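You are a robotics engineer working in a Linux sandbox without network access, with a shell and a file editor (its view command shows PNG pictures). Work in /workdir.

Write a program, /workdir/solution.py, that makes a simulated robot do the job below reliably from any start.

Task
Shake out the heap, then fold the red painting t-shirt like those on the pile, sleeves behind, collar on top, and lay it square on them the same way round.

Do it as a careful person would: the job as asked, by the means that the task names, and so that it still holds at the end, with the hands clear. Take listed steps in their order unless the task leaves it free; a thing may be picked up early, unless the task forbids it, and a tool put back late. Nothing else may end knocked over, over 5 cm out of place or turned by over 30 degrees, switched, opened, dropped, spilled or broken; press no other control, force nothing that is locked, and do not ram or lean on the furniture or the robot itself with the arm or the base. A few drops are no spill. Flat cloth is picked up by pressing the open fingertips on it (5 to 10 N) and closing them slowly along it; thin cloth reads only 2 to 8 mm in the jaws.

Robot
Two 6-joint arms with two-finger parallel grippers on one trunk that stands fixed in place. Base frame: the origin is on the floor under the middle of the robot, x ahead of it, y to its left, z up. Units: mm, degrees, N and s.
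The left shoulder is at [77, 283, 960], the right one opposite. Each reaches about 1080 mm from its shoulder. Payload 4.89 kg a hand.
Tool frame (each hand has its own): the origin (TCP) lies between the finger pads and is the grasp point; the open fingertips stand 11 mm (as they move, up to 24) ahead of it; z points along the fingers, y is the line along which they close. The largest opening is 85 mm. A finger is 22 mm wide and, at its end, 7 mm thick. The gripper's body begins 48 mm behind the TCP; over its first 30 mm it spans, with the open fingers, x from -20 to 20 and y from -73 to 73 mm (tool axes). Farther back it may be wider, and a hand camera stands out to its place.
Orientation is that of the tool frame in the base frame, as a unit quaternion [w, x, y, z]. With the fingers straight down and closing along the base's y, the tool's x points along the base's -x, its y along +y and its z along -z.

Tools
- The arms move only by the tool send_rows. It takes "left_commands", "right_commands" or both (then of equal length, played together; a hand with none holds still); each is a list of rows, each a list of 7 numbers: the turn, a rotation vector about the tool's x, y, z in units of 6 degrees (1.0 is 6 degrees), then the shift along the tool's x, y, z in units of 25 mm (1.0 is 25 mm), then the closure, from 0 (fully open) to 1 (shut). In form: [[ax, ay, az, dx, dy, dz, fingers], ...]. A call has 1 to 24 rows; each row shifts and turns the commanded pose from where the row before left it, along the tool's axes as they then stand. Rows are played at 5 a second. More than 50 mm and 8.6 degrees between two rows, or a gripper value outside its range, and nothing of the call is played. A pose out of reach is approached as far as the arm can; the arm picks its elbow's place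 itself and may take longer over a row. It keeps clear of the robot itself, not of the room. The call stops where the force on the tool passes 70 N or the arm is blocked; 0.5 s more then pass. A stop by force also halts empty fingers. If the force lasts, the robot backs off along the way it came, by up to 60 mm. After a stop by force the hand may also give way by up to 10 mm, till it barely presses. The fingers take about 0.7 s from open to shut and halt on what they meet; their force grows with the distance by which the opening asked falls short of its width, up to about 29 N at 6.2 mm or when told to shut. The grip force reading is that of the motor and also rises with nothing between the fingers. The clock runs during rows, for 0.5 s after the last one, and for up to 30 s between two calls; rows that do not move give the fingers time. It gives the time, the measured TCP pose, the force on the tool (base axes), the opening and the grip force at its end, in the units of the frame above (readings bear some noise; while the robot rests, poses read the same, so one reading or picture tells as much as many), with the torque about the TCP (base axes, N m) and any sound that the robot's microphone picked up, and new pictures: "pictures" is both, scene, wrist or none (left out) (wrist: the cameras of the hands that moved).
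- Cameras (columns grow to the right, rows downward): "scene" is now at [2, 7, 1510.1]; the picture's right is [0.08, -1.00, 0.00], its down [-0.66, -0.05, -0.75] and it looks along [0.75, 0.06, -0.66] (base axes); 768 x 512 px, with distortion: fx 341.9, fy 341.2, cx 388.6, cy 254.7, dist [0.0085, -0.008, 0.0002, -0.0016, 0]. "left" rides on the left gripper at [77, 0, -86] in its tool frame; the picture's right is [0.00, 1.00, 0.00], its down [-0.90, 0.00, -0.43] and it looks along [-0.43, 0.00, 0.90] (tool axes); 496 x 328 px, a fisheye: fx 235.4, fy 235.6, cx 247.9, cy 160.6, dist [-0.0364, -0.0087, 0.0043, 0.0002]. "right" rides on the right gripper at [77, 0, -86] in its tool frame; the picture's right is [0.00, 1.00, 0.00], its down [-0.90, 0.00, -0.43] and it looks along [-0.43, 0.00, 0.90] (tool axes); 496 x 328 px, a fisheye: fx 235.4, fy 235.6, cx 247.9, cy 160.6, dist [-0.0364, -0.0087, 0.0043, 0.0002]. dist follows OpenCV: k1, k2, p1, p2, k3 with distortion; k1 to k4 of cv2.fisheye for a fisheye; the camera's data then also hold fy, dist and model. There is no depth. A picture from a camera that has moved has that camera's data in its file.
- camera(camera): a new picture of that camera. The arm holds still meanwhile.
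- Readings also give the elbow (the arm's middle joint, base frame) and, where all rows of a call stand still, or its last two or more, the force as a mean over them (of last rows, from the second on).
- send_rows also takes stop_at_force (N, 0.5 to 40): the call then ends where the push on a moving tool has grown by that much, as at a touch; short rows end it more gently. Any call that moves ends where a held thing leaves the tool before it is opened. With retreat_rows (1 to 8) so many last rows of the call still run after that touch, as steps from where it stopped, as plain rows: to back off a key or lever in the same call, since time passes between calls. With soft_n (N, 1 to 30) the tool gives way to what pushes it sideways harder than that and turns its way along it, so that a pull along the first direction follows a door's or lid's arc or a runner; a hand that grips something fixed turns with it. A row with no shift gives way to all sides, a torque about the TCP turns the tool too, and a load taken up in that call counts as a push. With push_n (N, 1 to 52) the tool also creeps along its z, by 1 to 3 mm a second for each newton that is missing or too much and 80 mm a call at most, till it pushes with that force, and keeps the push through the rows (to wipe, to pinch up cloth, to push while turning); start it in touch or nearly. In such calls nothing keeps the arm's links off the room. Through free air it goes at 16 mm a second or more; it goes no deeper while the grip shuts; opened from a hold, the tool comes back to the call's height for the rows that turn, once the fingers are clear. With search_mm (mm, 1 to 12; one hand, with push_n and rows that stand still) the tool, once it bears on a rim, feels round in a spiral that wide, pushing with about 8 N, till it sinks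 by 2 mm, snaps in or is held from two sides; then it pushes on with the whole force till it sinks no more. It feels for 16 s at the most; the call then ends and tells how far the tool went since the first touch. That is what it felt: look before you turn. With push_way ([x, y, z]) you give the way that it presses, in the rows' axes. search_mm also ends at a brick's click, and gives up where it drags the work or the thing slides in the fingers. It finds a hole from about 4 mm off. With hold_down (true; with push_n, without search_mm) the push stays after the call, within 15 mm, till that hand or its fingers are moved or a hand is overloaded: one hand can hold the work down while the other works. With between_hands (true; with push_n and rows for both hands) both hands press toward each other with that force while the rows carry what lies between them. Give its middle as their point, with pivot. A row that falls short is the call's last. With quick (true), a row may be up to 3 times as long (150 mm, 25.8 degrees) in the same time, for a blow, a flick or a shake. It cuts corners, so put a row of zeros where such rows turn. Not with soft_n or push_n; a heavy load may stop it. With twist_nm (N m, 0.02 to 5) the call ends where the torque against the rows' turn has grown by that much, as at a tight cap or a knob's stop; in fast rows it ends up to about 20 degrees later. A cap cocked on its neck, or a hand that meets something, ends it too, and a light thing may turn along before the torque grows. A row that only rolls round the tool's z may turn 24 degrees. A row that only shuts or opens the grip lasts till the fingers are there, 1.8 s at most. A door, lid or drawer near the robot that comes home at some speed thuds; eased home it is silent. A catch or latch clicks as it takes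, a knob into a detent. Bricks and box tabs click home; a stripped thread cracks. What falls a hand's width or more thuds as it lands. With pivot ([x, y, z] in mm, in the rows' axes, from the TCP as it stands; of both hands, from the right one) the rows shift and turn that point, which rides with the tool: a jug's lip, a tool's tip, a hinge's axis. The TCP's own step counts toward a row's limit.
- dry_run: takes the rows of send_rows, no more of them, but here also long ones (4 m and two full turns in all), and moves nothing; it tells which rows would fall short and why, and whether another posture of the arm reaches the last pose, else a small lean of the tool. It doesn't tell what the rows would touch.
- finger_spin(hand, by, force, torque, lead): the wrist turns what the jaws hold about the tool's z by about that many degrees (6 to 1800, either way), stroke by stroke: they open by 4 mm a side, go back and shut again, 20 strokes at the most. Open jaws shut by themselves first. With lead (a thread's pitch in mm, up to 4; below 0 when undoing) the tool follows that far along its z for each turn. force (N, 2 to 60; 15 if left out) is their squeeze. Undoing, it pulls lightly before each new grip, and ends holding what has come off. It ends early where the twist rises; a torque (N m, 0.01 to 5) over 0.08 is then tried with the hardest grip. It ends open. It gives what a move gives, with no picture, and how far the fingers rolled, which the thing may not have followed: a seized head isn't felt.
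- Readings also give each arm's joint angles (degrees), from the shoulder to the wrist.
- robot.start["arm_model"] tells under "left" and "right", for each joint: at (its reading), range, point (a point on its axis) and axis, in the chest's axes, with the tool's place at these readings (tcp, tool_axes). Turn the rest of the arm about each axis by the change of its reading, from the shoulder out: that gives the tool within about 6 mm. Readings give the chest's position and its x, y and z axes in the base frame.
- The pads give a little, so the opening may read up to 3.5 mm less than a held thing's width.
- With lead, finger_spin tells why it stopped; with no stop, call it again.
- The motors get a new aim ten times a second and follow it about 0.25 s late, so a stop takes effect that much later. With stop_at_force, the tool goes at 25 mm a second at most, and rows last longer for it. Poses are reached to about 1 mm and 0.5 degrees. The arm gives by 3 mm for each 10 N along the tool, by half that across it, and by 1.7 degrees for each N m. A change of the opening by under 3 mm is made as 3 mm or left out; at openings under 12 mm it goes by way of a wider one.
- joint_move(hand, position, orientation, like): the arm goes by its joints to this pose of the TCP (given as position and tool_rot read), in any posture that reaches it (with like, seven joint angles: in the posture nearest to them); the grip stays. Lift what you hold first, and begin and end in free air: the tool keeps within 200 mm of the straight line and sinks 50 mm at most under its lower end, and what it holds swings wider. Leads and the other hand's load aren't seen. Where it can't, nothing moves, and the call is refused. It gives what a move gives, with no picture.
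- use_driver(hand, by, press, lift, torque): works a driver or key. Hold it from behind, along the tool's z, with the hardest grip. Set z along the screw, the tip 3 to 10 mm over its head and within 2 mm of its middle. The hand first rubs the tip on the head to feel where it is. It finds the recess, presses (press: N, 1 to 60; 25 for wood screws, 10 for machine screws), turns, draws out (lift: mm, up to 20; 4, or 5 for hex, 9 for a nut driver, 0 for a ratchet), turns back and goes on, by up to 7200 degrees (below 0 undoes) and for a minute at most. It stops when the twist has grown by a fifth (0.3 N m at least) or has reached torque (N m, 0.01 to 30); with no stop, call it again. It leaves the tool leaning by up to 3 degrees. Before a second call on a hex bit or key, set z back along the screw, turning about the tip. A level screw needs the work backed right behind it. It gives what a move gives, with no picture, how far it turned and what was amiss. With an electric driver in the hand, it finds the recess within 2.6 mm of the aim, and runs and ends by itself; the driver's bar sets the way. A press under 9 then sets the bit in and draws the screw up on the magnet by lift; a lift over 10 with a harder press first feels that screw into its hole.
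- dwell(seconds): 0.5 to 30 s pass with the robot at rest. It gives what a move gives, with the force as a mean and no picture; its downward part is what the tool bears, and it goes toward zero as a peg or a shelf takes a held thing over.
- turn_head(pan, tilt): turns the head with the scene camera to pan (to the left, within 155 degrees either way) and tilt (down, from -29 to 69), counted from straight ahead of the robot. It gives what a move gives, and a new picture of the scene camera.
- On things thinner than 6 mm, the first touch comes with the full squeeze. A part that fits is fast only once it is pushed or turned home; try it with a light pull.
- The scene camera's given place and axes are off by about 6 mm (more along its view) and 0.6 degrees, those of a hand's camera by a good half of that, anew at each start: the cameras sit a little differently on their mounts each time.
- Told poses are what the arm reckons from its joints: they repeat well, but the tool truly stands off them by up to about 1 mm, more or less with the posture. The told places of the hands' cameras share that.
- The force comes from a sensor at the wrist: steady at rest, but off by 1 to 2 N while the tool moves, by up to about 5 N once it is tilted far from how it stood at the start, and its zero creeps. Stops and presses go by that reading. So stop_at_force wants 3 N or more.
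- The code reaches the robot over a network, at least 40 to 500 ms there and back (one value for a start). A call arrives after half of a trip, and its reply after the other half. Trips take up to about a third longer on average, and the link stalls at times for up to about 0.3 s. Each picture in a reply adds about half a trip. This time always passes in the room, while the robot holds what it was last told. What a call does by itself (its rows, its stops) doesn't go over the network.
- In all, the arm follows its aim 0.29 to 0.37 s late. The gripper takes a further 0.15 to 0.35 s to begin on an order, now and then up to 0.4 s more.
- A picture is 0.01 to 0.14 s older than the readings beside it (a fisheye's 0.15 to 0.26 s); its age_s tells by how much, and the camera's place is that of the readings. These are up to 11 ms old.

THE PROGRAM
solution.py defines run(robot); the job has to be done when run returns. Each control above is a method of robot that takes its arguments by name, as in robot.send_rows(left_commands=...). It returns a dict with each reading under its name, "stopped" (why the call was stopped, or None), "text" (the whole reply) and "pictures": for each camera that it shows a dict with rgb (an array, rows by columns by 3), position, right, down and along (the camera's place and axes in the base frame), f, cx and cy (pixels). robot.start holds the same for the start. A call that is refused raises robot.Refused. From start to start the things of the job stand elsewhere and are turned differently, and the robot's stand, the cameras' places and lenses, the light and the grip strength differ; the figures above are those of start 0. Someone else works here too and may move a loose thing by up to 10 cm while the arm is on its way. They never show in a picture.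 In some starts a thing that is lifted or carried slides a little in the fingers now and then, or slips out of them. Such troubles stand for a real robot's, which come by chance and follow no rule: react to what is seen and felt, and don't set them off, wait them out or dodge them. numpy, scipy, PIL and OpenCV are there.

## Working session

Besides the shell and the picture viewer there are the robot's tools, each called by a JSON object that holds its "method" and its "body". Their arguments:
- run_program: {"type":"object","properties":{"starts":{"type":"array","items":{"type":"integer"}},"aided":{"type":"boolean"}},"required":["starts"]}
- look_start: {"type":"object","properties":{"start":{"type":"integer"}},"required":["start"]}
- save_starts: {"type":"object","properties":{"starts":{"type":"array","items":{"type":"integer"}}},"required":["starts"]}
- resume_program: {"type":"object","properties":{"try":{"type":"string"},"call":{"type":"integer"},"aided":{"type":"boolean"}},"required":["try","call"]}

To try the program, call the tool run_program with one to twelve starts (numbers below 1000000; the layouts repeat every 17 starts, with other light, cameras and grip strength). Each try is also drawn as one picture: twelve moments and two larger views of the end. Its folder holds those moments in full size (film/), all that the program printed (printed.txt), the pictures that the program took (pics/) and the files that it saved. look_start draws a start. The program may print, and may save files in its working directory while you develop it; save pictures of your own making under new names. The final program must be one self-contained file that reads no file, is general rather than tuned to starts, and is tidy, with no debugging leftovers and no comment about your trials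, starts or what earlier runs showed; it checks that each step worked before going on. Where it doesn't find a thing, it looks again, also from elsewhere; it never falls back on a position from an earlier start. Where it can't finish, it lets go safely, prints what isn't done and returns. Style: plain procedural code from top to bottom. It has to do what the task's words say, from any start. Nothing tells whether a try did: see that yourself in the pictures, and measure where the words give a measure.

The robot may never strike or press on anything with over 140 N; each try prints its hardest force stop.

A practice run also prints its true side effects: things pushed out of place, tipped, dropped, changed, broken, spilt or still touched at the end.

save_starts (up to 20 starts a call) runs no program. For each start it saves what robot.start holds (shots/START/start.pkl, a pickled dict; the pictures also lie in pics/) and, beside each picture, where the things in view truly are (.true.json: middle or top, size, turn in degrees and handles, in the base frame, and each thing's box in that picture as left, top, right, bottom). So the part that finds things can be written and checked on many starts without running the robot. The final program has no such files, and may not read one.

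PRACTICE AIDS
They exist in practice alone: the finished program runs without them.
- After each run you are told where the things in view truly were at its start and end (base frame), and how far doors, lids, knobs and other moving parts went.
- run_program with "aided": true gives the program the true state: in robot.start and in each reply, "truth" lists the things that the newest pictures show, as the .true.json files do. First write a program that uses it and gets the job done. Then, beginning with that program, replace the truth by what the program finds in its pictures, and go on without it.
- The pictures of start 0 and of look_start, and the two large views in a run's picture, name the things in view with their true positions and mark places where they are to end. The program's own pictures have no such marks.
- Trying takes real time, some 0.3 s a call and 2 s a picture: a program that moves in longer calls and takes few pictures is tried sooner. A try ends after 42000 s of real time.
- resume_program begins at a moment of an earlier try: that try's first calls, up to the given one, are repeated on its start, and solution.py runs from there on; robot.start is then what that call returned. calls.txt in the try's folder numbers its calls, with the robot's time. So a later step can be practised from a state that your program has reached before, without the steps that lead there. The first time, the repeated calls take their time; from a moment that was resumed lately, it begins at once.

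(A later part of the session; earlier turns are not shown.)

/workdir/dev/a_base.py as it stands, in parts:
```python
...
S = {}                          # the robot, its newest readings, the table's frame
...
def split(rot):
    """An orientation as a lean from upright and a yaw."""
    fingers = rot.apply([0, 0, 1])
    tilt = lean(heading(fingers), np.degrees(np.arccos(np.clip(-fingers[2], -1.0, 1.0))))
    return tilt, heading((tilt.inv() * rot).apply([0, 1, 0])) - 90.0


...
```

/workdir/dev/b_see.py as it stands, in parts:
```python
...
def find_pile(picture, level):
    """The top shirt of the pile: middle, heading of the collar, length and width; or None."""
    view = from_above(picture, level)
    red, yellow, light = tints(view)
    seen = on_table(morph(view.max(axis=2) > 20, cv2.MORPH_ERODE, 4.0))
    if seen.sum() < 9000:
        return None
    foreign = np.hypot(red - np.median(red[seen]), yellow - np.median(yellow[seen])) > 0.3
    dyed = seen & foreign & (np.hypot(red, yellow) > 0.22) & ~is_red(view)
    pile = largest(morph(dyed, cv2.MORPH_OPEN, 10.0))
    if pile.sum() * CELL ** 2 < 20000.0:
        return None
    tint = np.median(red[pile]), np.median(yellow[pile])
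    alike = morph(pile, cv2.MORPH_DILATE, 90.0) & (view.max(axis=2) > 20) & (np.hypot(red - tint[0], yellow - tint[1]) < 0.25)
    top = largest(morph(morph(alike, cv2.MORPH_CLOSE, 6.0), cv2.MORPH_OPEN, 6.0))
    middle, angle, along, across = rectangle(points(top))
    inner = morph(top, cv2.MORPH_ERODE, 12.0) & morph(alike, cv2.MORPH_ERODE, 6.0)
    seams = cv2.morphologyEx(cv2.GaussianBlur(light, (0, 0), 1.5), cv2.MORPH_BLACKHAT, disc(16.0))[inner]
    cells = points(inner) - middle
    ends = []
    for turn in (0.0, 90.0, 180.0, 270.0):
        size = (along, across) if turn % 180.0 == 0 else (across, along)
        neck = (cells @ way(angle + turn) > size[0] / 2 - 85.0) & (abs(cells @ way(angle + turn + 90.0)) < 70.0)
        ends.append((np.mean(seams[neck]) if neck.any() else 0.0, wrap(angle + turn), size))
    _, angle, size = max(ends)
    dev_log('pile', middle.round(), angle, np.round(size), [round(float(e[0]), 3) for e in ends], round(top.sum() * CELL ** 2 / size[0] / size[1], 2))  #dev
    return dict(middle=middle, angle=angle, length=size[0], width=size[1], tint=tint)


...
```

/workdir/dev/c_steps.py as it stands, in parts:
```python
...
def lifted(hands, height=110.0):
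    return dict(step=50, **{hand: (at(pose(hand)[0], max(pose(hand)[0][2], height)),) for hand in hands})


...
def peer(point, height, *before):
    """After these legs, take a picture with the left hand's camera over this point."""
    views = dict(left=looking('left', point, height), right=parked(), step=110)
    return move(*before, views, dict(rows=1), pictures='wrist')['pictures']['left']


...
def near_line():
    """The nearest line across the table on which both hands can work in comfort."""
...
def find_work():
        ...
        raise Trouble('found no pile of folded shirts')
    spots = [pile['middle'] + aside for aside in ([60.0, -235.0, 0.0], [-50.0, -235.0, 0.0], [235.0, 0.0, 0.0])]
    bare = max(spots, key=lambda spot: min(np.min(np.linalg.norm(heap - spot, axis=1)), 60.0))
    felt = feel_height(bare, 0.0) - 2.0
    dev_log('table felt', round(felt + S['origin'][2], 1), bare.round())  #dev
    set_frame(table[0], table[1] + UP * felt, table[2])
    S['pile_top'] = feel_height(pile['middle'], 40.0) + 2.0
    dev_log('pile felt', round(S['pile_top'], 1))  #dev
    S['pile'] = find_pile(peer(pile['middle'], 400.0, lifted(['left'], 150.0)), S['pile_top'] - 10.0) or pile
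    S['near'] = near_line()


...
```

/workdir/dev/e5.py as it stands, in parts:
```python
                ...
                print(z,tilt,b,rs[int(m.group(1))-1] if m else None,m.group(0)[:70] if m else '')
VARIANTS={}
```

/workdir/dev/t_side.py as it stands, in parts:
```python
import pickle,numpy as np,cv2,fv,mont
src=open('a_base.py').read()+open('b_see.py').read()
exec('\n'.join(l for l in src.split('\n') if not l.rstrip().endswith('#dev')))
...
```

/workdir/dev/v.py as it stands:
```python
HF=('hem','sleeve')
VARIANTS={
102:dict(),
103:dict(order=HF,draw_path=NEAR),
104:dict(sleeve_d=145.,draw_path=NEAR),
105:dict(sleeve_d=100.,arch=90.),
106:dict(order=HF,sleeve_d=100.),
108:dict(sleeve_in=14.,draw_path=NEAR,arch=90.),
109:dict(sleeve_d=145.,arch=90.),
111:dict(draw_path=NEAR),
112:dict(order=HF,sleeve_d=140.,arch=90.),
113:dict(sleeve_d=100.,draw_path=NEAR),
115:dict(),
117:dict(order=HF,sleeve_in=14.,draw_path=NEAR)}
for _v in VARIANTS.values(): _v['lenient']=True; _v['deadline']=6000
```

```bash
cd /workdir/dev; sed -n 381,760p c_steps.py; cat z_dev.py
```

```text
        lead = (pile['middle'] - spot(70.0, 0.0)) @ way(0.75 * angle + 0.25 * pile['angle'])
        excesses = [(far - 880.0, 0.5), (far - 1020.0, 3), (far - 1050.0, 20), (430.0 - near, 0.5), (325.0 - near, 20),
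                    (265.0 - reach(-80.0, 155.0).min(axis=0), 20), (lead - 10.0, 1), (-50.0 - lead, 0.5),
                    (35.0 - spot(48.0, -155.0)[:, 0], 10), (35.0 - spot(48.0, 155.0)[:, 0], 10), (80.0 - spot(70.0, 0.0)[:, 0], 10),
                    (spot(500.0, 85.0)[:, 0] + 100.0 - S['wall'], 3), (25.0 - spot(456.0, -175.0)[:, 1], 10),
                    (20.0 - spot(100.0, -235.0)[:, 1], 5)]
        excesses += [(45.0 - off_pile(spot(*tip)), 5) for tip in ((40.0, 220.0), (134.0, 260.0), (217.0, 207.0), (456.0, 175.0))]
        cost = sum(np.maximum(excess, 0.0) * weight for excess, weight in excesses)
        cost += 2.0 * abs(angle) + 1.5 * abs(angle - pile['angle'])
        places.append((cost.min(), necks[np.argmin(cost)], float(angle)))
    dev_log('place', min(places, key=lambda place: place[0]))  #dev
    return min(places, key=lambda place: place[0])[1:]


# ---------------------------------------------------------------- shaking out and spreading

def some_tip(cloth):
    """A tip by which the left hand can lift the shirt however it lies: at the collar, if that is known."""
    cells = points(morph(on_table(cloth), cv2.MORPH_ERODE, 14.0))
    reach = np.linalg.norm((cells - S['base']['left'])[:, :2], axis=1)
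    cells = cells[(reach > 320.0) & (reach < 980.0) & (abs(off_pile(cells) - 5.0) > 38.0)]
    if not len(cells):
        raise Trouble('no part of the shirt can be taken')
    outward = cells - S['shirt']
    point = cells[np.argmax(np.linalg.norm(outward, axis=1) if S['collar'] is None else outward @ way(S['collar']))]
    return point + unit(point - S['shirt']) * 12.0, heading(point - S['shirt'])


def take_tip(cloth, tip, angle):
    point = tip - way(angle) * 22.0
    level = S['pile_top'] + 6.0 if off_pile(point) < 0.0 else 5.0
    pinch(cloth, dict(left=(point, angle + 90.0)), gap=60.0, level=level, right=parked())
    S.update(untouched=False, collar=None, load=None)


def take_tips(cloth, tips):
    tips = [dev_check(hand, *tip, None) for hand, tip in zip(HANDS, tips)]  #dev
    pinch(cloth, {hand: (tip - way(angle) * 24.0, angle + 90.0) for hand, (tip, angle) in zip(HANDS, tips)}, gap=50.0, level=5.0)


def shake_out(cloth, tip):
    """Lift the shirt by this tip, shake it and lay it down as a rope. Gives its outline and its two ends."""
    dev_mark('heap')  #dev
    take_tip(cloth, *tip)
    spot = np.array([S['near'] + 130.0, 260.0, 0.0])
    ends = [np.array([x, y, 0.0]) for x in range(60, 300, 10) for y in range(55, 96, 10)]
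    end = min(ends, key=lambda end: end[0] + 2.0 * end[1] + 999.0 * (min(distance(hand, end) for hand in HANDS) < 320.0))
    start = np.array([412.0, end[1] + np.sqrt(600.0 ** 2 - (412.0 - end[0]) ** 2), 0.0])
    ahead = unit(end - start)
    rot = down(bearing('left', spot) + np.clip(wrap(yaw_of('left') - bearing('left', spot)), -60.0, 60.0))
    held = pose('left')[0]
    clear = at(held, 500.0) if off_pile(held) < 0.0 else at(held * 0.6 + spot * 0.4, 250.0)
    shakes = [dict(left=(at(spot, z),), step=149) for z in (465.0, 605.0, 465.0, 605.0, 465.0, 585.0)]
    move(dict(left=(clear,), step=70), dict(left=(at(spot, 585.0), rot), step=90))
    move(*shakes)
    move(dict(left=(at(start, 585.0), lean(0.0, 25.0) * rot), step=65))
    check_hold(['left'])
    dev_mark('rope')  #dev
    move(*[dict(left=(at(start + ahead * far, z), lean(0.0, tilt) * rot), step=step)
           for far, z, tilt, step in ((20.0, 535.0, 25.0, 55), (280.0, 330.0, 10.0, 70), (480.0, 130.0, 0.0, 75), (600.0, 38.0, 0.0, 55))])
    check_hold(['left'])
    away = dict(left=(at(start * 0.6 + end * 0.4, 260.0),), step=120)
    cloth = survey((start + end) / 2, opened(['left']), lifted(['left']), away)[0]
    return cloth, [corner(on_table(cloth), heading(ahead * sign)) for sign in (-1.0, 1.0)]


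def swing_and_lay(middle):
    """Lift the cloth by both hands, swing it out and lay it down beyond the hands. Then look at it."""
    span = min(length(pose('left')[0] - pose('right')[0]) - 10.0, 385.0)
    yaws = carried_yaws(middle, 0.0, span)

    def both(ahead, z, tilt, **pace):
        return side_by_side(middle + [ahead, 0.0, z], 0.0, span, yaws, tilt, **pace)

    top, fast, out = 423.0, dict(step=149, turn=25), 285.0
    while out > 200.0 and any(distance(hand, both(out, top, 0.0)[hand][0]) > 980.0 for hand in HANDS):
        out -= 5.0
    move(raised(HANDS, 18.0), both(out, top, 30.0, step=70))
    check_hold(HANDS)
    move(both(out - 285.0, top, 0.0, rows=2, **fast), dict(rows=1), both(out, top + 10.0, 30.0, rows=2, **fast), dict(rows=2),
         both(out - 50.0, 297.0, 25.0, **fast), both(out * 0.55, 175.0, 16.0, **fast), both(out * 0.25, 80.0, 8.0, **fast),
         both(0.0, 34.0, 0.0, step=35))
    check_hold(HANDS)
    return survey(middle + [200.0, 0.0, 0.0], opened(HANDS), lifted(HANDS))


def spread_out(cloth, tips):
    """Swing the shirt out by two tips, and take new hold till its hem lies open at the far side."""
    middle = np.array([S['near'], 265.0, 0.0])
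    middle[0] -= np.clip(distance('right', middle + [300.0, -210.0, 0.0]) - 950.0, 0.0, 20.0)
    for attempt in range(5):
        take_tips(cloth, tips)
        dev_mark('diag' if attempt == 0 and D['tag'] == 'rope' else 'sleeves')  #dev
        cloth, pictures = swing_and_lay(middle)
        hem = hem_corners(cloth)
        if hem:
            return cloth, pictures, hem
        side = sleeve_side(cloth)
        tips = [corner(on_table(cloth), side * angle) for angle in (25.0, -105.0)][::side]
    raise Trouble('the hem did not come to lie open')


def lay_flat(cloth, hem):
    """Lift the shirt by both corners of its hem, shake it and lay it down smooth, collar first."""
    neck, angle = choose_place()
    across = unit(hem[0] - hem[1])
    outward = heading(across) - 90.0
    pinch(cloth, {hand: (point - across * SIDE[hand] * 20.0 - way(outward) * 13.0, outward) for hand, point in zip(HANDS, hem)})
    dev_mark('flat')  #dev
    span = length(pose('left')[0] - pose('right')[0])
    yaws = carried_yaws(neck + way(angle) * 200.0, angle, span)

    def both(along, z, tilt, step):
        return side_by_side(at(neck + way(angle) * along, z), angle, span, yaws, tilt, step=step)

    shakes = [both(-80.0, z, 0.0, 149) for z in (430.0, 550.0, 430.0, 530.0)]
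    move(raised(HANDS, 18.0), both(170.0, 330.0, 20.0, 70), both(-80.0, 530.0, 0.0, 70), *shakes, dict(rows=2))
    check_hold(HANDS)
    move(both(-55.0, 465.0, 0.0, 70), both(70.0, 398.0, 15.0, 72), both(208.0, 314.0, 25.0, 82), both(355.0, 177.0, 12.0, 70),
         both(422.0, 75.0, 0.0, 62), both(440.0, 34.0, 0.0, 25))
    check_hold(HANDS)
    cloth, pictures = survey(neck + way(angle) * 230.0, opened(HANDS), lifted(HANDS))
    return cloth, pictures, measure(cloth, angle, 0.52)


def lies_flat(shape):
    """Whether this is the outline of a smooth t-shirt with its collar at the near end."""
    _, _, size, slices = shape
    dev_shape('flat', *shape)  #dev
    body, shoulders = abs(slices[slices[:, 0] > 255.0, 1:]), abs(slices[5:9, 1:])
    return abs(size - BACK) < 28.0 and np.all(abs(body - HEM / 2 - 2.0) < 24.0) and np.all(shoulders > HEM / 2 - 25.0) \
        and slices[0, 1] - slices[0, 2] < 0.75 * HEM


def open_out():
    """Shake the shirt out and spread it face down with its hem at the far side. Gives its outline and shape."""
    dev_mark('heap')  #dev
    cloth = look_for_shirt()
    tip = loose_end(cloth)
    if not S['untouched'] or distance('left', tip[0]) > 1040.0:
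        tip = some_tip(cloth)
    for _ in range(2):
        for _ in range(4):
            cloth, tips = shake_out(cloth, tip)
            tip = tips[0]
            dev_log('rope', round(length(tips[0][0] - tips[1][0])))  #dev
            if length(tips[0][0] - tips[1][0]) > 0.93 * BACK:
                break
        for _ in range(3):
            cloth, pictures, hem = spread_out(cloth, tips)
            dev_log('spots', paint_spots(pictures, cloth))  #dev
            if paint_spots(pictures, cloth) >= 3:
                break
            cloth, pictures, shape = lay_flat(cloth, hem)
            dev_log('spots', paint_spots(pictures, cloth), 'area', cloth.sum() * CELL ** 2)  #dev
            if paint_spots(pictures, cloth) >= 3:
                break
            if lies_flat(shape):
                return cloth, shape
            dev_log('NOT FLAT')  #dev
            tips = [corner(on_table(cloth), shape[1] + 110.0 * SIDE[hand]) for hand in HANDS]
        else:
            raise Trouble('the shirt did not come to lie smooth')
        # The front lies up. Shaken out by its other sleeve, the shirt lands the other way up.
        tip = corner(on_table(cloth), 115.0)
    raise Trouble('the shirt did not come to lie face down')


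# ---------------------------------------------------------------- folding and stacking

def fold_side(cloth, shape, side, part):
    """Fold the sleeve or the hem of one side of the shirt onto its back."""
    neck, angle, size, slices = shape
    ahead, outward = way(angle), way(angle + 90.0 * side)
    fold = pile_size()[1] / 2 + OPT['fold']
    if part == 'sleeve':
        cells, along = points(cloth) - neck, OPT['sleeve_d']
        edge = np.max(cells[abs(cells @ ahead - along) < 8.0] @ outward)
        span = np.max(side * slices[abs(slices[:, 0] - along) < 8.0, 1:])
        start = neck + ahead * along + outward * (edge - OPT['sleeve_in'])
        end = neck + ahead * (along - 12.0) + outward * (2 * fold + 14.0 + OPT['sleeve_in'] - span)
    else:
        tip = corner(cloth & beyond(neck + ahead * size * 0.7, angle), angle + 55.0 * side)[0]
        start = tip - outward * 13.0 - ahead * 22.0
        end = neck + ahead * (size - 22.0) + outward * (2 * fold + 10.0 - np.median(slices[-12:, 1] - slices[-12:, 2]) / 2)
    inside = max(18.0 - start[1], 0.0) / abs(outward[1])
    start, end = start - outward * inside, end + outward * inside

    def strain(hand):
        reaches = np.array([distance(hand, start), distance(hand, end - outward * 170.0)])
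        return np.sum(np.maximum(reaches - 870.0, 0.0) + 10.0 * np.maximum(310.0 - reaches, 0.0) + 0.1 * abs(reaches - 600.0))

    dev_mark(part + 'RL'[side > 0])  #dev
    hand = min(HANDS, key=strain)
    aloft = np.array([pose('left')[0][0] - 40.0, max(start[1] + 280.0, end[1] + 380.0), 300.0])
    other = dict(right=parked()) if hand == 'left' else dict(left=(aloft,))
    aside = pinch(cloth, {hand: (start, angle + 90.0)}, **other)
    legs = turn_over({hand: end}, angle - 90.0 * side, 22.0 + 0.2 * length(end - start), aside, 17.0, 35.0)
    return survey(neck + ahead * size / 2, *legs, level=8.0)[0]


def fold_sides(cloth, shape):
    """Fold both sides with their sleeves onto the back, so that a strip as wide as the pile is left."""
    S['collar'] = shape[1] + 180.0
    for side in (-1, 1):
        for part in ('sleeve', 'hem'):
            cloth = fold_side(cloth, shape, side, part)
    shape = measure(cloth, shape[1])
    dev_shape('strip', *shape)  #dev
    _, _, size, slices = shape
    width = np.median(slices[:24, 1] - slices[:24, 2])
    bulge = np.max(abs(slices[:, 1:]), axis=1) - width / 2
    insist(size > BACK - 40.0 and abs(width - pile_size()[1]) < 27.0 and np.max(bulge[:24]) < 18.0 and np.max(bulge) < 30.0,
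           'the sides are not folded in evenly')
    return cloth, shape


def near_corners(cloth, shape, inset):
    """For each hand, a point just inside the corner of the cloth's near end."""
    origin, angle, _, slices = shape
    ahead, left = way(angle), way(angle + 90.0)
    cells, corners = points(cloth) - origin, {}
    for hand, edge in zip(HANDS, np.median(slices[1:6, 1:], axis=0)):
        across = SIDE[hand] * np.clip(abs(edge) - 22.0, 76.0, 98.0)
        corners[hand] = origin + left * across + ahead * (np.percentile(cells[abs(cells @ left - across) < 12.0] @ ahead, 1.0) + inset)
    return corners


def check_packet(cloth, angle, slack=0.0):
    """Check that the folded shirt has the pile's size and that nothing sticks out. Gives its shape."""
    shape = measure(cloth, angle)
    dev_shape('packet', *shape)  #dev
    _, _, size, slices = shape
    sides = abs(np.median(slices[:, 1:], axis=0))
    insist(np.all(abs([size, sides.sum()] - pile_size()) < 26.0 + slack), 'the folded shirt is not the size of those on the pile')
    dev_log('out', (abs(slices[:, 1:]).max(axis=0) - sides).round(), 'fill', round(cloth.sum() * CELL ** 2 / size / sides.sum(), 2))  #dev
    insist(np.all(abs(slices[:, 1:]) < sides + 15.0 + slack / 2) and cloth.sum() * CELL ** 2 > 0.86 * size * sides.sum(),
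           'the folded shirt is not square, or something sticks out of it')
    return shape


def fold_in_half(cloth, shape):
    """Carry the shoulders over the hem, so that the shirt gets the pile's length with its collar on top."""
    dev_mark('half')  #dev
    origin, angle = shape[:2]
    ahead, left = way(angle), way(angle + 90.0)
    grips = near_corners(cloth, shape, 18.0)
    aside = pinch(cloth, {hand: (point, angle) for hand, point in grips.items()}, gap=52.0, level=8.0)
    S['collar'] = angle
    far = 2 * pile_size()[0] + OPT['longer']
    ends = {hand: fingertips(hand) + ahead * (far - 2 * (point - origin) @ ahead) + left * SIDE[hand] * 4.0 for hand, point in grips.items()}
    back = 0.0
    while any(distance(hand, end + ahead * (STROKE - back)) > 1055.0 for hand, end in ends.items()):
        back += 10.0
    if back:
        dev_log('back', back)  #dev
        move(dict(step=30, **{hand: (pose(hand)[0] - ahead * (back + 10.0),) for hand in HANDS}))
    legs = turn_over({hand: end - ahead * back for hand, end in ends.items()}, angle, OPT['arch'], aside, 28.0, 20.0)
    cloth = find_cloth([peer(origin + ahead * (far * 0.75 - back), 380.0, *legs)], 16.0)
    return cloth, check_packet(cloth, angle, slack=8.0)


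def lift_onto_pile(cloth, shape):
    """Lift the folded shirt by both corners of its fold and lay it, collar first, on the pile before it."""
    dev_mark('draw')  #dev
    fold, angle, size, _ = shape
    pinch(cloth, {hand: (point, angle) for hand, point in near_corners(cloth, shape, 20.0).items()}, gap=55.0, level=12.0)
    middle, last = pile_pose()
    packet = fold + way(angle) * (size / 2 - OPT['draw_short'])
    ends = {hand: middle + spin(last - angle).apply(fingertips(hand) - packet + way(angle + 90.0) * SIDE[hand] * 6.0) for hand in HANDS}
    yaws = {hand: yaw_of(hand) + last - angle for hand in HANDS}
    finals = laying_poses(ends, last + 180.0, yaws, S['pile_top'] + 14.0, 0.0, OPT['draw_stroke'])
    start, end = at(pose('left')[0] + pose('right')[0], 0.0) / 2, at(finals['left'][0] + finals['right'][0], 0.0) / 2
    path, far = curve((start, angle), (end, last), 180.0, 5.0), length(end - start)
    legs = []
    for togo, height in [(far - 8.0, 0.0)] + OPT['draw_path']:
        t = max(1.0 - togo / far, 0.03)
        point, course = path[int(t * (len(path) - 1))]
        legs.append(dict(step=70 if legs else 45))
        for hand, (place, rot) in finals.items():
            turning = Slerp([0, 1], Rotation.concatenate([pose(hand)[1], rot]))
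            aside = spin(course - angle).apply(pose(hand)[0] - start) * (1 - t) + spin(course - last).apply(place - end) * t
            legs[-1][hand] = (at(point + aside, place[2] + height), turning(t))
    move(*legs[:4])
    check_hold(HANDS)
    move(*legs[4:], dict(step=20, **finals))
    check_hold(HANDS)
    dev_mark('laid')  #dev
    return peer(middle, 430.0, *stroke_and_leave(finals, way(last + 180.0) * OPT['draw_stroke']))


def check_stack(picture):
    """Check that the folded shirt lies square on the pile, and note how it lies."""
    cloth = find_cloth([picture], S['pile_top'] + 10.0)
    dev_final(cloth, pile_pose(), picture)  #dev
    middle, angle = shirt_pose(cloth, S['pile']['angle'])
    offset, turn = spin(-angle).apply(middle - S['pile']['middle']), angle - S['pile']['angle']
    check_packet(cloth, angle)
    insist(np.max(abs(offset)) + abs(turn) < 20.0 and pile_showing(picture, cloth) < 1200.0, 'the shirt does not lie square on the pile')
    S['load'] = offset, turn


def clear_up():
    """Let go. If the pile is not in its place, take the shirt off it and slide it back."""
    dev_mark('clear')  #dev
    let_go()
    if S['home'] is None:
        return
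    cloth = look_for_shirt()
    if np.min(off_pile(points(cloth))) < 15.0:
        take_tip(cloth, *some_tip(cloth))
        spot = at([min(S['pile']['middle'][0] + 330.0, S['wall'] - 200.0), 270.0], 0.0)
        rot = lean(0.0, 25.0) * down(yaw_of('left'))
        move(dict(left=(at(pose('left')[0], 480.0), rot), step=70), dict(left=(at(spot - [50.0, 0.0, 0.0], 480.0),), step=70))
        move(dict(left=(at(spot, 90.0),), step=70), opened(['left'], 60.0), dict(left=(at(spot, 220.0),)))
        S['shirt'] = spot
    see_pile(peer(S['pile']['middle'], 400.0))
    return_pile()


def do_job():
    cloth, shape = open_out()
    cloth, shape = fold_sides(cloth, shape)
    dev_force('strip')  #dev
    cloth, shape = fold_in_half(cloth, shape)
    dev_force('packet')  #dev
    fetch_pile(*shape[:2])
    check_stack(lift_onto_pile(cloth, shape))
    dev_force('laid')  #dev
    picture = return_pile()
    S['collar'] = S['pile']['angle']
    if picture:
        check_stack(picture)
    dev_force('home')  #dev


def run(robot):
    S.update(robot=robot, now=dict(robot.start), untouched=True, collar=None, home=None, load=None,
             closure={hand: max(closure_for(robot.start[hand + '_finger_gap']), 0.0) for hand in HANDS})
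    try:
        find_work()
    except (Trouble, robot.Refused) as trouble:
        print('Nothing is done: %s.' % trouble)
        return
    for attempt in range(ATTEMPTS):
        S['last'] = attempt == ATTEMPTS - 1
        dev_attempt(attempt)  #dev
        try:
            if attempt:
                clear_up()
            do_job()
            print('The red t-shirt lies folded on the pile.')
            return
        except (Trouble, robot.Refused) as trouble:
            print('Attempt %d stopped: %s.' % (attempt + 1, trouble))
            dev_log('TROUBLE', D['tag'], trouble)  #dev
    print('Not done: the red t-shirt does not lie neatly folded on the pile.')
    try:
        clear_up()
    except (Trouble, robot.Refused) as trouble:
        print('Could not clear up: %s.' % trouble)

# ---- development hooks
import os,time,pickle,traceback
D={'n':0,'tag':'start'}
FULL=[(235,100),(225,215),(190,215),(130,165),(60,92),(12,25)]
NEAR=[(240,90),(230,180),(195,182),(130,148),(60,86),(12,24)]
OPT=dict(fold=7.0,longer=7.0,arch=102.0,draw_short=11.0,draw_stroke=30.0,draw_path=NEAR,sleeve_d=128.,sleeve_in=19.,force=None,deadline=8000,lenient=False)
class Stop(Exception): pass
def dev_log(*a):
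    print(*a,file=D['log'],flush=True)
def dev_truth(name='red painting'):
    t=S['now'].get('truth') or []
    return [o for o in t if o['name'].startswith(name)]
def dev_reply(control,arguments,r):
    D['n']+=1; now=S['now']
    extra=[l for l in r['text'].split('\n') if l and not l.startswith(('left_','right_','chest','head pan','time_s','left joints','right joints'))]
    rows=len(arguments.get('left_commands') or arguments.get('right_commands') or [])
    dev_log(f"#{D['n']} {D['tag']} {control[:4]}{rows}{'P' if 'push_n' in arguments else ''} real {time.time()-D['t0']:.0f} sim {now['time_s']}",*[f"{h[0]}:{np.round(pose(h)[0]).astype(int).tolist()} g{now[h+'_finger_gap']} f{now[h+'_grasp_force']} F{np.round(now[h+'_force']).astype(int).tolist()}" for h in HANDS],'STOP '+str(r['stopped']) if r['stopped'] else '',' | '.join(extra)[:200])
    if r.get('pictures'):
        for o in dev_truth():
            dev_log('   T',[np.round(in_frame(k)).astype(int).tolist() for k in o['own_corners']],'neck',np.round(in_frame(o['neck'])).astype(int).tolist(),'open',o['lies_open'],'top',o['top_z']-738)
        if D['tag'] in('fetch','draw','laid','return','fin','clear'):
            for o in dev_truth('folded'): dev_log('   P',in_frame(o['centre']).round(),round(o['yaw']+90+np.degrees(S['turn'].as_rotvec()[2])))
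        if not D.get('fake'): pickle.dump(dict(r,frame=(-np.degrees(S['turn'].as_rotvec()[2]),S['origin'],S['wall'])),open(f"k{D['n']:03d}_{D['tag']}.pkl",'wb'))
def dev_mark(tag):
    if D.get('attempt') and (time.time()-D['t0']>OPT['deadline'] or D.get('forced') and tag=='sleeveR'): raise Stop()
    D['tag']=tag
def dev_guard(hand,p,q,need):
    if length(p-q)>1 or need>45: dev_log('   guard',hand,p.round(),(q-p).round(),'lean',need)
def dev_cloth(pictures,level,cloth): D['cloth']=cloth
def dev_check(name,tip,angle,idx):
    o=dev_truth()
    if o and not D.get('fake'):
        K=[in_frame(k) for k in o[0]['own_corners']]; d=[length((k-tip)[:2]) for k in K]
        dev_log('check',name,tip.round(),round(angle),'dist',np.round(d))
    return tip,angle
def dev_shape(name,origin,angle,size,slices):
    dev_log('shape',name,origin.round()[:2],round(angle,1),'len',round(size),'\n     L',slices[::2,1].round().astype(int).tolist(),'\n     R',slices[::2,2].round().astype(int).tolist())
def dev_force(where):
    if OPT['force']==where:
        OPT['force']=None; D['forced']=True; raise Trouble('forced at '+where)
def dev_attempt(n):
    D['attempt']=n
    if OPT['lenient']: S['last']=True
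def dev_final(cloth,pile,picture):
    D['tag']='fin'
    m,a,l,w=rectangle(points(cloth)); d=m-pile[0]
    s='final off %.0f %.0f turn %.0f size %.0f x %.0f fill %.2f green %d'%(d@way(pile[1]),d@way(pile[1]+90),wrap(a-pile[1]),l,w,cloth.sum()*CELL**2/l/w,pile_showing(picture,cloth))
    dev_log(s); print(s)
    call('camera',camera='scene')
real_run=run
def run(robot):
    D['log']=open('log.txt','w'); D['t0']=time.time(); D['start']=int(os.getcwd().split('start')[-1])
    OPT.update(VARIANTS.get(D['start'],{})); dev_log(OPT)
    try: real_run(robot)
    except Stop: print('dev deadline in',D['tag'])
    except Exception:
        dev_log(traceback.format_exc()); print(D['tag'],traceback.format_exc().strip().split('\n')[-1][:200])
```

```bash
cd /workdir/runs; python3 - <<'E'
import re,glob,ast
for f in sorted(glob.glob('*/log.txt')):
    last=''
    for l in open(f):
        if l.startswith('#'): last=' '.join(l.split()[:2])
        if l.startswith('pile ') and '[' in l and 'felt' not in l:
            m=re.findall(r'\[([^\]]*)\]',l)
            try: e=sorted(float(x) for x in m[-1].split(','))
            except Exception: continue
            if len(e)==4 and e[3]/max(e[2],1e-3)<2.0: print(f.split('/')[0],last,round(e[3]/e[2],2),l.strip())
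E
```

```text
008_start17 #2 start 1.91 pile [213. 731.   0.] 4.0 [223. 194.] [0.044, 0.023, 0.014, 0.017] 0.96
008_start17 #8 start 1.95 pile [213. 736.   0.] 6.0 [226. 206.] [0.043, 0.022, 0.013, 0.017] 0.95
008_start19 #2 start 1.72 pile [202. 726.   0.] 2.0 [224. 202.] [0.043, 0.025, 0.015, 0.017] 0.94
008_start23 #2 start 1.9 pile [186. 629.   0.] 10.0 [221. 200.] [0.04, 0.021, 0.015, 0.02] 0.95
008_start23 #8 start 1.76 pile [183. 629.   0.] 7.0 [223. 205.] [0.044, 0.025, 0.015, 0.018] 0.93
008_start25 #2 start 1.63 pile [210. 738.   0.] 1.0 [225. 184.] [0.044, 0.027, 0.014, 0.016] 0.94
008_start26 #2 start 1.91 pile [182. 683.   0.] -17.0 [226. 201.] [0.042, 0.022, 0.013, 0.018] 0.94
008_start28 #2 start 1.86 pile [209. 655.   0.] -32.0 [225. 208.] [0.039, 0.021, 0.014, 0.015] 0.92
008_start30 #2 start 1.95 pile [212. 672.   0.] -5.0 [225. 201.] [0.043, 0.022, 0.014, 0.018] 0.95
008_start30 #8 start 1.83 pile [211. 674.   0.] -8.0 [227. 206.] [0.044, 0.024, 0.014, 0.017] 0.95
008_start35 #2 start 1.83 pile [213. 730.   0.] 9.0 [224. 197.] [0.044, 0.024, 0.015, 0.017] 0.94
008_start35 #8 start 1.96 pile [213. 733.   0.] 14.0 [228. 204.] [0.045, 0.023, 0.015, 0.017] 0.95
008_start38 #2 start 1.87 pile [163. 669.   0.] 5.0 [229. 203.] [0.043, 0.023, 0.013, 0.021] 0.94
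008_start38 #8 start 1.84 pile [161. 670.   0.] 0.0 [228. 206.] [0.046, 0.025, 0.014, 0.018] 0.95
008_start39 #2 start 1.67 pile [232. 746.   0.] 15.0 [231. 187.] [0.04, 0.024, 0.014, 0.012] 0.85
008_start48 #2 start 1.86 pile [174. 644.   0.] 2.0 [220. 200.] [0.041, 0.022, 0.014, 0.019] 0.95
008_start48 #8 start 1.92 pile [171. 643.   0.] 3.0 [223. 202.] [0.046, 0.024, 0.014, 0.02] 0.95
009_start17 #2 start 1.83 pile [213. 738.   0.] 0.0 [228. 210.] [0.044, 0.024, 0.015, 0.015] 0.9
009_start17 #5 start 1.95 pile [197. 549.   0.] -5.0 [224. 204.] [0.041, 0.021, 0.014, 0.016] 0.94
009_start28 #6 start 1.86 pile [123. 424.   0.] -14.0 [224. 205.] [0.041, 0.022, 0.012, 0.015] 0.94
009_start30 #2 start 1.83 pile [212. 675.   0.] -10.0 [225. 207.] [0.042, 0.023, 0.014, 0.017] 0.93
009_start30 #8 start 1.74 pile [149. 695.   0.] 2.0 [225. 205.] [0.04, 0.023, 0.016, 0.018] 0.94
009_start39 #2 start 1.79 pile [229. 756.   0.] 22.0 [224. 199.] [0.043, 0.024, 0.014, 0.017] 0.92
009_start39 #5 start 1.78 pile [219. 581.   0.] -29.0 [223. 206.] [0.041, 0.023, 0.015, 0.016] 0.93
011_start51 #2 start 1.95 pile [210. 720.   0.] 6.066290844215615 [219. 199.] [0.041, 0.021, 0.013, 0.016] 0.95
011_start51 #58 fetch 1.91 pile [220. 257.   0.] -19.758766000035223 [222. 201.] [0.042, 0.022, 0.015, 0.017] 0.95
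011_start53 #2 start 1.9 pile [195. 722.   0.] 5.7864738874921215 [221. 199.] [0.04, 0.021, 0.015, 0.017] 0.95
011_start55 #2 start 1.67 pile [172. 690.   0.] -0.1799723301320455 [226. 206.] [0.04, 0.024, 0.014, 0.017] 0.95
011_start55 #59 fetch 1.95 pile [168. 690.   0.] -0.06366445406058574 [230. 206.] [0.043, 0.022, 0.013, 0.016] 0.95
011_start56 #2 start 1.83 pile [216. 741.   0.] 23.840173933127375 [221. 195.] [0.042, 0.023, 0.013, 0.017] 0.9
011_start57 #2 start 1.91 pile [182. 630.   0.] 10.12931559423464 [225. 203.] [0.042, 0.022, 0.015, 0.019] 0.95
011_start57 #50 fetch 1.96 pile [181. 630.   0.] 10.23201470531427 [227. 206.] [0.045, 0.023, 0.016, 0.019] 0.95
011_start57 #52 fetch 1.77 pile [135. 266.   0.] -14.26934452493063 [228. 206.] [0.039, 0.022, 0.018, 0.016] 0.95
011_start59 #2 start 1.72 pile [201. 738.   0.] 2.6977610553588818 [220. 189.] [0.043, 0.025, 0.014, 0.018] 0.96
011_start60 #2 start 1.82 pile [194. 680.   0.] -20.411430506183535 [222. 201.] [0.04, 0.022, 0.013, 0.016] 0.95
011_start60 #51 fetch 1.96 pile [221. 283.   0.] -2.925491516439621 [223. 203.] [0.045, 0.023, 0.015, 0.018] 0.95
011_start61 #54 fetch 1.96 pile [146. 245.   0.] -9.33006433970877 [228. 207.] [0.049, 0.025, 0.017, 0.019] 0.95
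011_start62 #58 fetch 1.87 pile [145. 255.   0.] -12.009704720009154 [232. 210.] [0.043, 0.023, 0.016, 0.017] 0.95
011_start64 #2 start 1.77 pile [187. 679.   0.] -6.450268535485492 [222. 201.] [0.039, 0.022, 0.015, 0.019] 0.95
011_start64 #61 fetch 1.83 pile [ 96. 273.   0.] -28.84809805521442 [224. 203.] [0.044, 0.024, 0.016, 0.019] 0.94
011_start65 #2 start 1.74 pile [171. 652.   0.] 2.2827384524182435 [221. 199.] [0.04, 0.023, 0.015, 0.019] 0.95
011_start65 #49 fetch 1.95 pile [169. 653.   0.] 2.2705940069480164 [223. 202.] [0.043, 0.022, 0.013, 0.019] 0.95
011_start65 #51 fetch 1.91 pile [195. 232.   0.] -2.213969284423115 [223. 203.] [0.042, 0.022, 0.015, 0.018] 0.95
011_start67 #2 start 1.39 pile [205. 779.   0.] -26.482197827453035 [228. 198.] [0.043, 0.031, 0.012, 0.017] 0.78
012_start68 #2 start 1.95 pile [205. 723.   0.] 5.683126848354277 [227. 205.] [0.043, 0.022, 0.014, 0.016] 0.95
012_start69 #2 start 1.7 pile [224. 745.   0.] 8.91830084967711 [225. 191.] [0.046, 0.027, 0.014, 0.017] 0.93
012_start71 #2 start 1.73 pile [183. 699.   0.] 11.483200199838961 [218. 197.] [0.038, 0.022, 0.014, 0.017] 0.95
012_start72 #2 start 1.86 pile [181. 704.   0.] 0.6082838610105625 [225. 203.] [0.041, 0.022, 0.012, 0.017] 0.95
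012_start73 #2 start 1.75 pile [213. 737.   0.] 23.6255211758766 [222. 197.] [0.042, 0.024, 0.014, 0.018] 0.91
012_start75 #2 start 1.88 pile [231. 714.   0.] -3.2330130043936833 [221. 200.] [0.045, 0.024, 0.016, 0.019] 0.95
012_start75 #62 fetch 1.85 pile [220. 224.   0.] -0.29276463050874213 [222. 202.] [0.048, 0.026, 0.018, 0.021] 0.95
012_start76 #2 start 1.68 pile [202. 744.   0.] 1.344615608138156 [225. 189.] [0.042, 0.025, 0.015, 0.017] 0.95
012_start77 #2 start 1.95 pile [184. 680.   0.] -20.207959352664005 [224. 203.] [0.041, 0.021, 0.013, 0.017] 0.95
012_start82 #2 start 1.86 pile [163. 642.   0.] 3.627391808308346 [222. 200.] [0.041, 0.022, 0.016, 0.02] 0.95
012_start82 #7 start 1.96 pile [160. 641.   0.] 3.6349549287428147 [223. 202.] [0.045, 0.023, 0.015, 0.018] 0.95
012_start84 #2 start 1.02 pile [193. 789.   0.] 58.95198891081233 [200. 229.] [0.04, 0.041, 0.014, 0.015] 0.71
013_start101 #3 start 1.21 pile [201. 781.   0.] -29.491647288445876 [225. 196.] [0.041, 0.034, 0.012, 0.017] 0.75
013_start85 #3 start 1.91 pile [225. 716.   0.] 6.164134126141789 [218. 198.] [0.044, 0.023, 0.014, 0.018] 0.95
013_start85 #8 start 1.96 pile [224. 718.   0.] 6.160407725661855 [220. 199.] [0.045, 0.023, 0.014, 0.018] 0.95
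013_start86 #3 start 1.65 pile [204. 740.   0.] 9.070312766275606 [233. 199.] [0.043, 0.026, 0.015, 0.015] 0.93
013_start87 #3 start 1.91 pile [185. 718.   0.] 5.404090859773987 [226. 205.] [0.042, 0.022, 0.015, 0.017] 0.95
013_start89 #3 start 1.78 pile [159. 678.   0.] 0.2301070275126733 [224. 203.] [0.041, 0.023, 0.015, 0.02] 0.96
013_start90 #3 start 1.86 pile [224. 754.   0.] 21.874530926423375 [219. 189.] [0.041, 0.022, 0.013, 0.018] 0.88
013_start90 #77 fetch 1.95 pile [256. 251.   0.] -6.76662964494642 [224. 202.] [0.043, 0.022, 0.015, 0.018] 0.95
013_start91 #3 start 1.95 pile [187. 637.   0.] 10.978729115708688 [225. 204.] [0.041, 0.021, 0.014, 0.018] 0.95
013_start91 #8 start 1.96 pile [185. 637.   0.] 11.004663556106237 [226. 205.] [0.045, 0.023, 0.013, 0.019] 0.95
013_start93 #3 start 1.79 pile [211. 738.   0.] 1.913276744835855 [222. 188.] [0.043, 0.024, 0.014, 0.017] 0.96
013_start96 #76 fetch 1.84 pile [161. 229.   0.] -6.623726435011349 [229. 207.] [0.046, 0.025, 0.014, 0.018] 0.95
013_start97 #3 start 1.83 pile [168. 647.   0.] -0.6797177214484407 [226. 205.] [0.042, 0.023, 0.014, 0.019] 0.95
013_start97 #8 start 1.96 pile [168. 647.   0.] -0.7129216897824904 [228. 205.] [0.045, 0.023, 0.013, 0.018] 0.95
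013_start97 #75 fetch 1.91 pile [167. 647.   0.] -0.43887932759903947 [228. 205.] [0.044, 0.023, 0.014, 0.018] 0.95
013_start98 #3 start 1.87 pile [219. 694.   0.] -7.786881613191554 [220. 199.] [0.043, 0.023, 0.015, 0.018] 0.95
013_start98 #8 start 1.87 pile [218. 694.   0.] -7.745305458226028 [221. 201.] [0.043, 0.023, 0.015, 0.019] 0.95
014_start85 #3 start 1.96 pile [225. 716.   0.] 6.430733511319062 [218. 198.] [0.045, 0.023, 0.013, 0.018] 0.95
014_start85 #8 start 1.96 pile [225. 717.   0.] 6.210174491740872 [221. 200.] [0.045, 0.023, 0.013, 0.017] 0.95
014_start86 #3 start 1.63 pile [203. 740.   0.] 9.214172092413833 [232. 199.] [0.044, 0.027, 0.014, 0.016] 0.93
014_start87 #3 start 1.86 pile [185. 718.   0.] 5.23513359786574 [227. 205.] [0.041, 0.022, 0.015, 0.017] 0.95
014_start88 #3 start 1.7 pile [183. 704.   0.] 11.141512963272959 [225. 204.] [0.039, 0.023, 0.015, 0.016] 0.95
014_start88 #8 start 1.91 pile [183. 702.   0.] 11.278074346671843 [228. 206.] [0.042, 0.022, 0.015, 0.017] 0.95
014_start89 #3 start 1.83 pile [160. 677.   0.] 0.02194276167335829 [226. 204.] [0.042, 0.023, 0.014, 0.02] 0.95
014_start90 #3 start 1.86 pile [224. 753.   0.] 21.901101979132164 [219. 189.] [0.041, 0.022, 0.013, 0.018] 0.88
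014_start91 #3 start 1.86 pile [187. 637.   0.] 11.09503988205654 [226. 204.] [0.041, 0.022, 0.014, 0.018] 0.95
014_start93 #3 start 1.83 pile [210. 740.   0.] 2.034469954313579 [223. 188.] [0.044, 0.024, 0.014, 0.016] 0.96
014_start94 #3 start 1.91 pile [191. 650.   0.] -19.659705882278786 [226. 205.] [0.042, 0.022, 0.013, 0.017] 0.95
014_start95 #3 start 1.91 pile [207. 651.   0.] -20.66919298630333 [222. 202.] [0.042, 0.022, 0.014, 0.019] 0.95
015_start102 #3 start 1.91 pile [223. 721.   0.] 6.455293299851377 [222. 201.] [0.044, 0.023, 0.014, 0.018] 0.95
015_start102 #8 start 1.95 pile [223. 721.   0.] 6.386684994224794 [225. 204.] [0.043, 0.022, 0.014, 0.017] 0.95
015_start103 #3 start 1.79 pile [217. 739.   0.] 9.683247297751592 [224. 193.] [0.043, 0.024, 0.013, 0.016] 0.94
015_start104 #3 start 1.91 pile [201. 727.   0.] 5.30952067421191 [224. 202.] [0.044, 0.023, 0.017, 0.019] 0.95
015_start104 #77 fetch 1.96 pile [189. 255.   0.] -3.7768096652959287 [225. 203.] [0.047, 0.024, 0.018, 0.02] 0.95
015_start105 #3 start 1.91 pile [178. 701.   0.] 11.648780378782874 [223. 201.] [0.042, 0.022, 0.015, 0.019] 0.95
015_start106 #3 start 1.67 pile [162. 686.   0.] 0.08262852097226414 [218. 198.] [0.04, 0.024, 0.016, 0.021] 0.95
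015_start106 #8 start 1.87 pile [158. 687.   0.] 0.25904900320296065 [219. 200.] [0.043, 0.023, 0.015, 0.019] 0.95
015_start106 #71 fetch 1.96 pile [157. 688.   0.] 0.10392469331122811 [220. 198.] [0.045, 0.023, 0.013, 0.019] 0.95
015_start106 #74 fetch 1.96 pile [240. 261.   0.] -2.247701755018767 [221. 199.] [0.045, 0.023, 0.014, 0.02] 0.94
015_start108 #3 start 1.9 pile [164. 619.   0.] 11.177976403344047 [224. 203.] [0.04, 0.021, 0.016, 0.02] 0.95
015_start108 #76 fetch 1.94 pile [ 76. 214.   0.] -7.260480464253874 [227. 205.] [0.035, 0.018, 0.015, 0.014] 0.95
015_start109 #3 start 1.91 pile [209. 714.   0.] -3.4328195560137544 [222. 201.] [0.044, 0.023, 0.013, 0.018] 0.95
015_start112 #3 start 1.9 pile [191. 652.   0.] -19.396671271635483 [226. 205.] [0.04, 0.021, 0.014, 0.016] 0.95
015_start113 #3 start 1.95 pile [208. 663.   0.] -26.411250521636788 [219. 198.] [0.041, 0.021, 0.014, 0.018] 0.95
015_start113 #72 fetch 1.95 pile [207. 663.   0.] -26.280442245400366 [221. 200.] [0.043, 0.022, 0.015, 0.019] 0.95
015_start113 #76 fetch 1.83 pile [124. 223.   0.] -5.6437170274663515 [222. 201.] [0.042, 0.023, 0.014, 0.018] 0.95
```

```bash
cd /workdir/dev; python3 - <<'E'
s=open('b_see.py').read()
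s=s.replace('''    """The top shirt of the pile: middle, heading of the collar, length and width; or None."""''','''    """The top shirt of the pile: middle, heading of the collar (and if that shows clearly), length and width; or None."""''')
s=s.replace('''    _, angle, size = max(ends)
''','''    (second, _, _), (best, angle, size) = sorted(ends)[-2:]
''')
s=s.replace('''return dict(middle=middle, angle=angle, length=size[0], width=size[1], tint=tint)''','''return dict(middle=middle, angle=angle, clear=best > 1.4 * second, length=size[0], width=size[1], tint=tint)''')
open('b_see.py','w').write(s)
s=open('c_steps.py').read()
old='''    S['pile'] = find_pile(peer(pile['middle'], 400.0, lifted(['left'], 150.0)), S['pile_top'] - 10.0) or pile
    S['near'] = near_line()
'''
new='''    for height in (400.0, 360.0, 440.0):
        closer = find_pile(peer(pile['middle'], height, lifted(['left'], 150.0)), S['pile_top'] - 10.0)
        pile = closer or pile
        if closer and closer['clear']:
            break
    S.update(pile=pile, near=near_line())
'''
assert old in s
s=s.replace(old,new)
open('c_steps.py','w').write(s)
open('v.py','w').write('VARIANTS={}\n')
E
./mk.sh a_base.py b_see.py c_steps.py z_dev.py v.py; timeout 550 python3 -u fake.py 2>&1 | tail -40 | cut -c1-200
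```

```text
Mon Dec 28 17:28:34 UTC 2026
9 final off 14 -3 turn -0 size 244 x 214 fill 1.00 green 0
final off 14 -3 turn -0 size 244 x 215 fill 1.00 green 0
The red t-shirt lies folded on the pile.
    t 202.5 calls 89 arms 63 ('sleeveR', 45, 4, [8, 6], [[360.0, 671.0, 300.0], [278.0, 381.0, 120.0]]) shelf 14 ('flat', 'right', 6, [-55.0, 167.0, -61.0]) bad 0 []
place ((116.62446538415526), ([170., 290.,   0.]), 0.0)|fetch: along -258 across 392 turn -18|fetch: shift 0 goal (([229.34714626, 293.        ,   0.        ]), 0.0|fetch: along -209 across 10 turn 0|
10 final off 12 -0 turn -0 size 245 x 214 fill 1.00 green 0
final off 12 -0 turn -0 size 245 x 214 fill 1.00 green 0
The red t-shirt lies folded on the pile.
    t 197.9 calls 86 arms 94 ('half', 67, 0, [8, 8], [[63.0, 343.0, 29.0], [40.0, 169.0, 29.0]]) shelf 26 ('heap', 'left', 8, [-81.0, 556.0, 55.0]) bad 0 []
place ((178.11261348000448), ([ 20., 260.,   0.]), -8.0)|fetch: along -141 across 414 turn -10|fetch: shift 0 goal (([120.35468766, 244.27608741,   0.        ]), -7.|fetch: along -169 across 8 turn 0|
11 final off 11 -1 turn -0 size 244 x 215 fill 1.00 green 0
final off 11 -1 turn -0 size 245 x 215 fill 1.00 green 0
The red t-shirt lies folded on the pile.
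    t 204.9 calls 87 arms 37 ('half', 68, 0, [9, 8], [[107.0, 365.0, 29.0], [71.0, 197.0, 29.0]]) shelf 26 ('heap', 'left', 8, [-81.0, 556.0, 55.0]) bad 0 []
place ((381.38099033961686), ([ 60., 290.,   0.]), -12.0)|fetch: along -200 across 394 turn -13|fetch: shift 0 goal (([158.49250241, 262.85427501,   0.        ]), -11|fetch: along -169 across 8 turn 0
12 final off 11 0 turn 0 size 245 x 214 fill 1.00 green 0
final off 11 0 turn 0 size 244 x 215 fill 1.00 green 0
The red t-shirt lies folded on the pile.
    t 210.7 calls 91 arms 94 ('half', 67, 0, [8, 8], [[193.0, 343.0, 29.0], [170.0, 169.0, 29.0]]) shelf 23 ('half', 'left', 4, [14.0, 275.0, -88.0]) bad 0 []
place ((182.25215619357937), ([150., 260.,   0.]), -8.0)|fetch: along -271 across 384 turn -14|fetch: shift 0 goal (([213.5651196 , 251.20502449,   0.        ]), -8.|fetch: along -208 across 9 turn 0|
13 final off 10 -4 turn 0 size 244 x 214 fill 1.00 green 0
final off 10 -4 turn 0 size 245 x 215 fill 1.00 green 0
The red t-shirt lies folded on the pile.
    t 204.1 calls 86 arms 19 ('flat', 37, 8, [1, 6], [[21.0, 513.0, 430.0], [-123.0, 242.0, 430.0]]) shelf 48 ('heap', 'left', 8, [-103.0, 548.0, 39.0]) bad 0 []
place ((1315.2589447641951), ([ 20., 340.,   0.]), -28.0)|fetch: along -252 across 394 turn 23|fetch: shift 0 goal (([103.94766337, 286.57964685,   0.        ]), -27|fetch: along -169 across 8 turn 0|
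14 final off 11 -1 turn -0 size 244 x 214 fill 1.00 green 0
final off 11 -1 turn -0 size 244 x 214 fill 1.00 green 0
The red t-shirt lies folded on the pile.
    t 196.9 calls 86 arms 94 ('half', 67, 0, [8, 8], [[173.0, 353.0, 29.0], [150.0, 179.0, 29.0]]) shelf 22 ('half', 'left', 4, [6.0, 288.0, -87.0]) bad 0 []
place ((93.5345706550684), ([130., 270.,   0.]), -8.0)|fetch: along -283 across 381 turn 13|fetch: shift 0 goal (([235.53316339, 254.09038959,   0.        ]), -7.|fetch: along -169 across 8 turn 0|ret
15 final off 13 -2 turn 0 size 245 x 214 fill 1.00 green 0
final off 13 -2 turn 0 size 244 x 215 fill 1.00 green 0
The red t-shirt lies folded on the pile.
    t 198.9 calls 87 arms 94 ('half', 67, 0, [8, 8], [[203.0, 353.0, 29.0], [180.0, 179.0, 29.0]]) shelf 23 ('flat', 'right', 6, [-67.0, 115.0, -61.0]) bad 0 []
place ((125.22177787395775), ([160., 270.,   0.]), -8.0)|fetch: along -261 across 376 turn 30|fetch: shift 0 goal (([255.12506662, 254.69599497,   0.        ]), -7.|fetch: along -168 across 9 turn 0|r
16 final off 11 -0 turn 0 size 245 x 215 fill 1.00 green 0
final off 11 -0 turn 0 size 245 x 214 fill 1.00 green 0
The red t-shirt lies folded on the pile.
    t 219.1 calls 94 arms 95 ('draw', 80, 0, [8, 8], [[485.0, 315.0, 33.0], [447.0, 142.0, 33.0]]) shelf 11 ('flat', 'left', 6, [-50.0, 395.0, -61.0]) bad 0 []
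place ((202.74461834482048), ([180., 290.,   0.]), -12.0)|fetch: along -315 across 390 turn -10|fetch: shift 60 goal (([280.59898042, 268.06369436,   0.        ]), -1|fetch: along -249 across 378 turn
```

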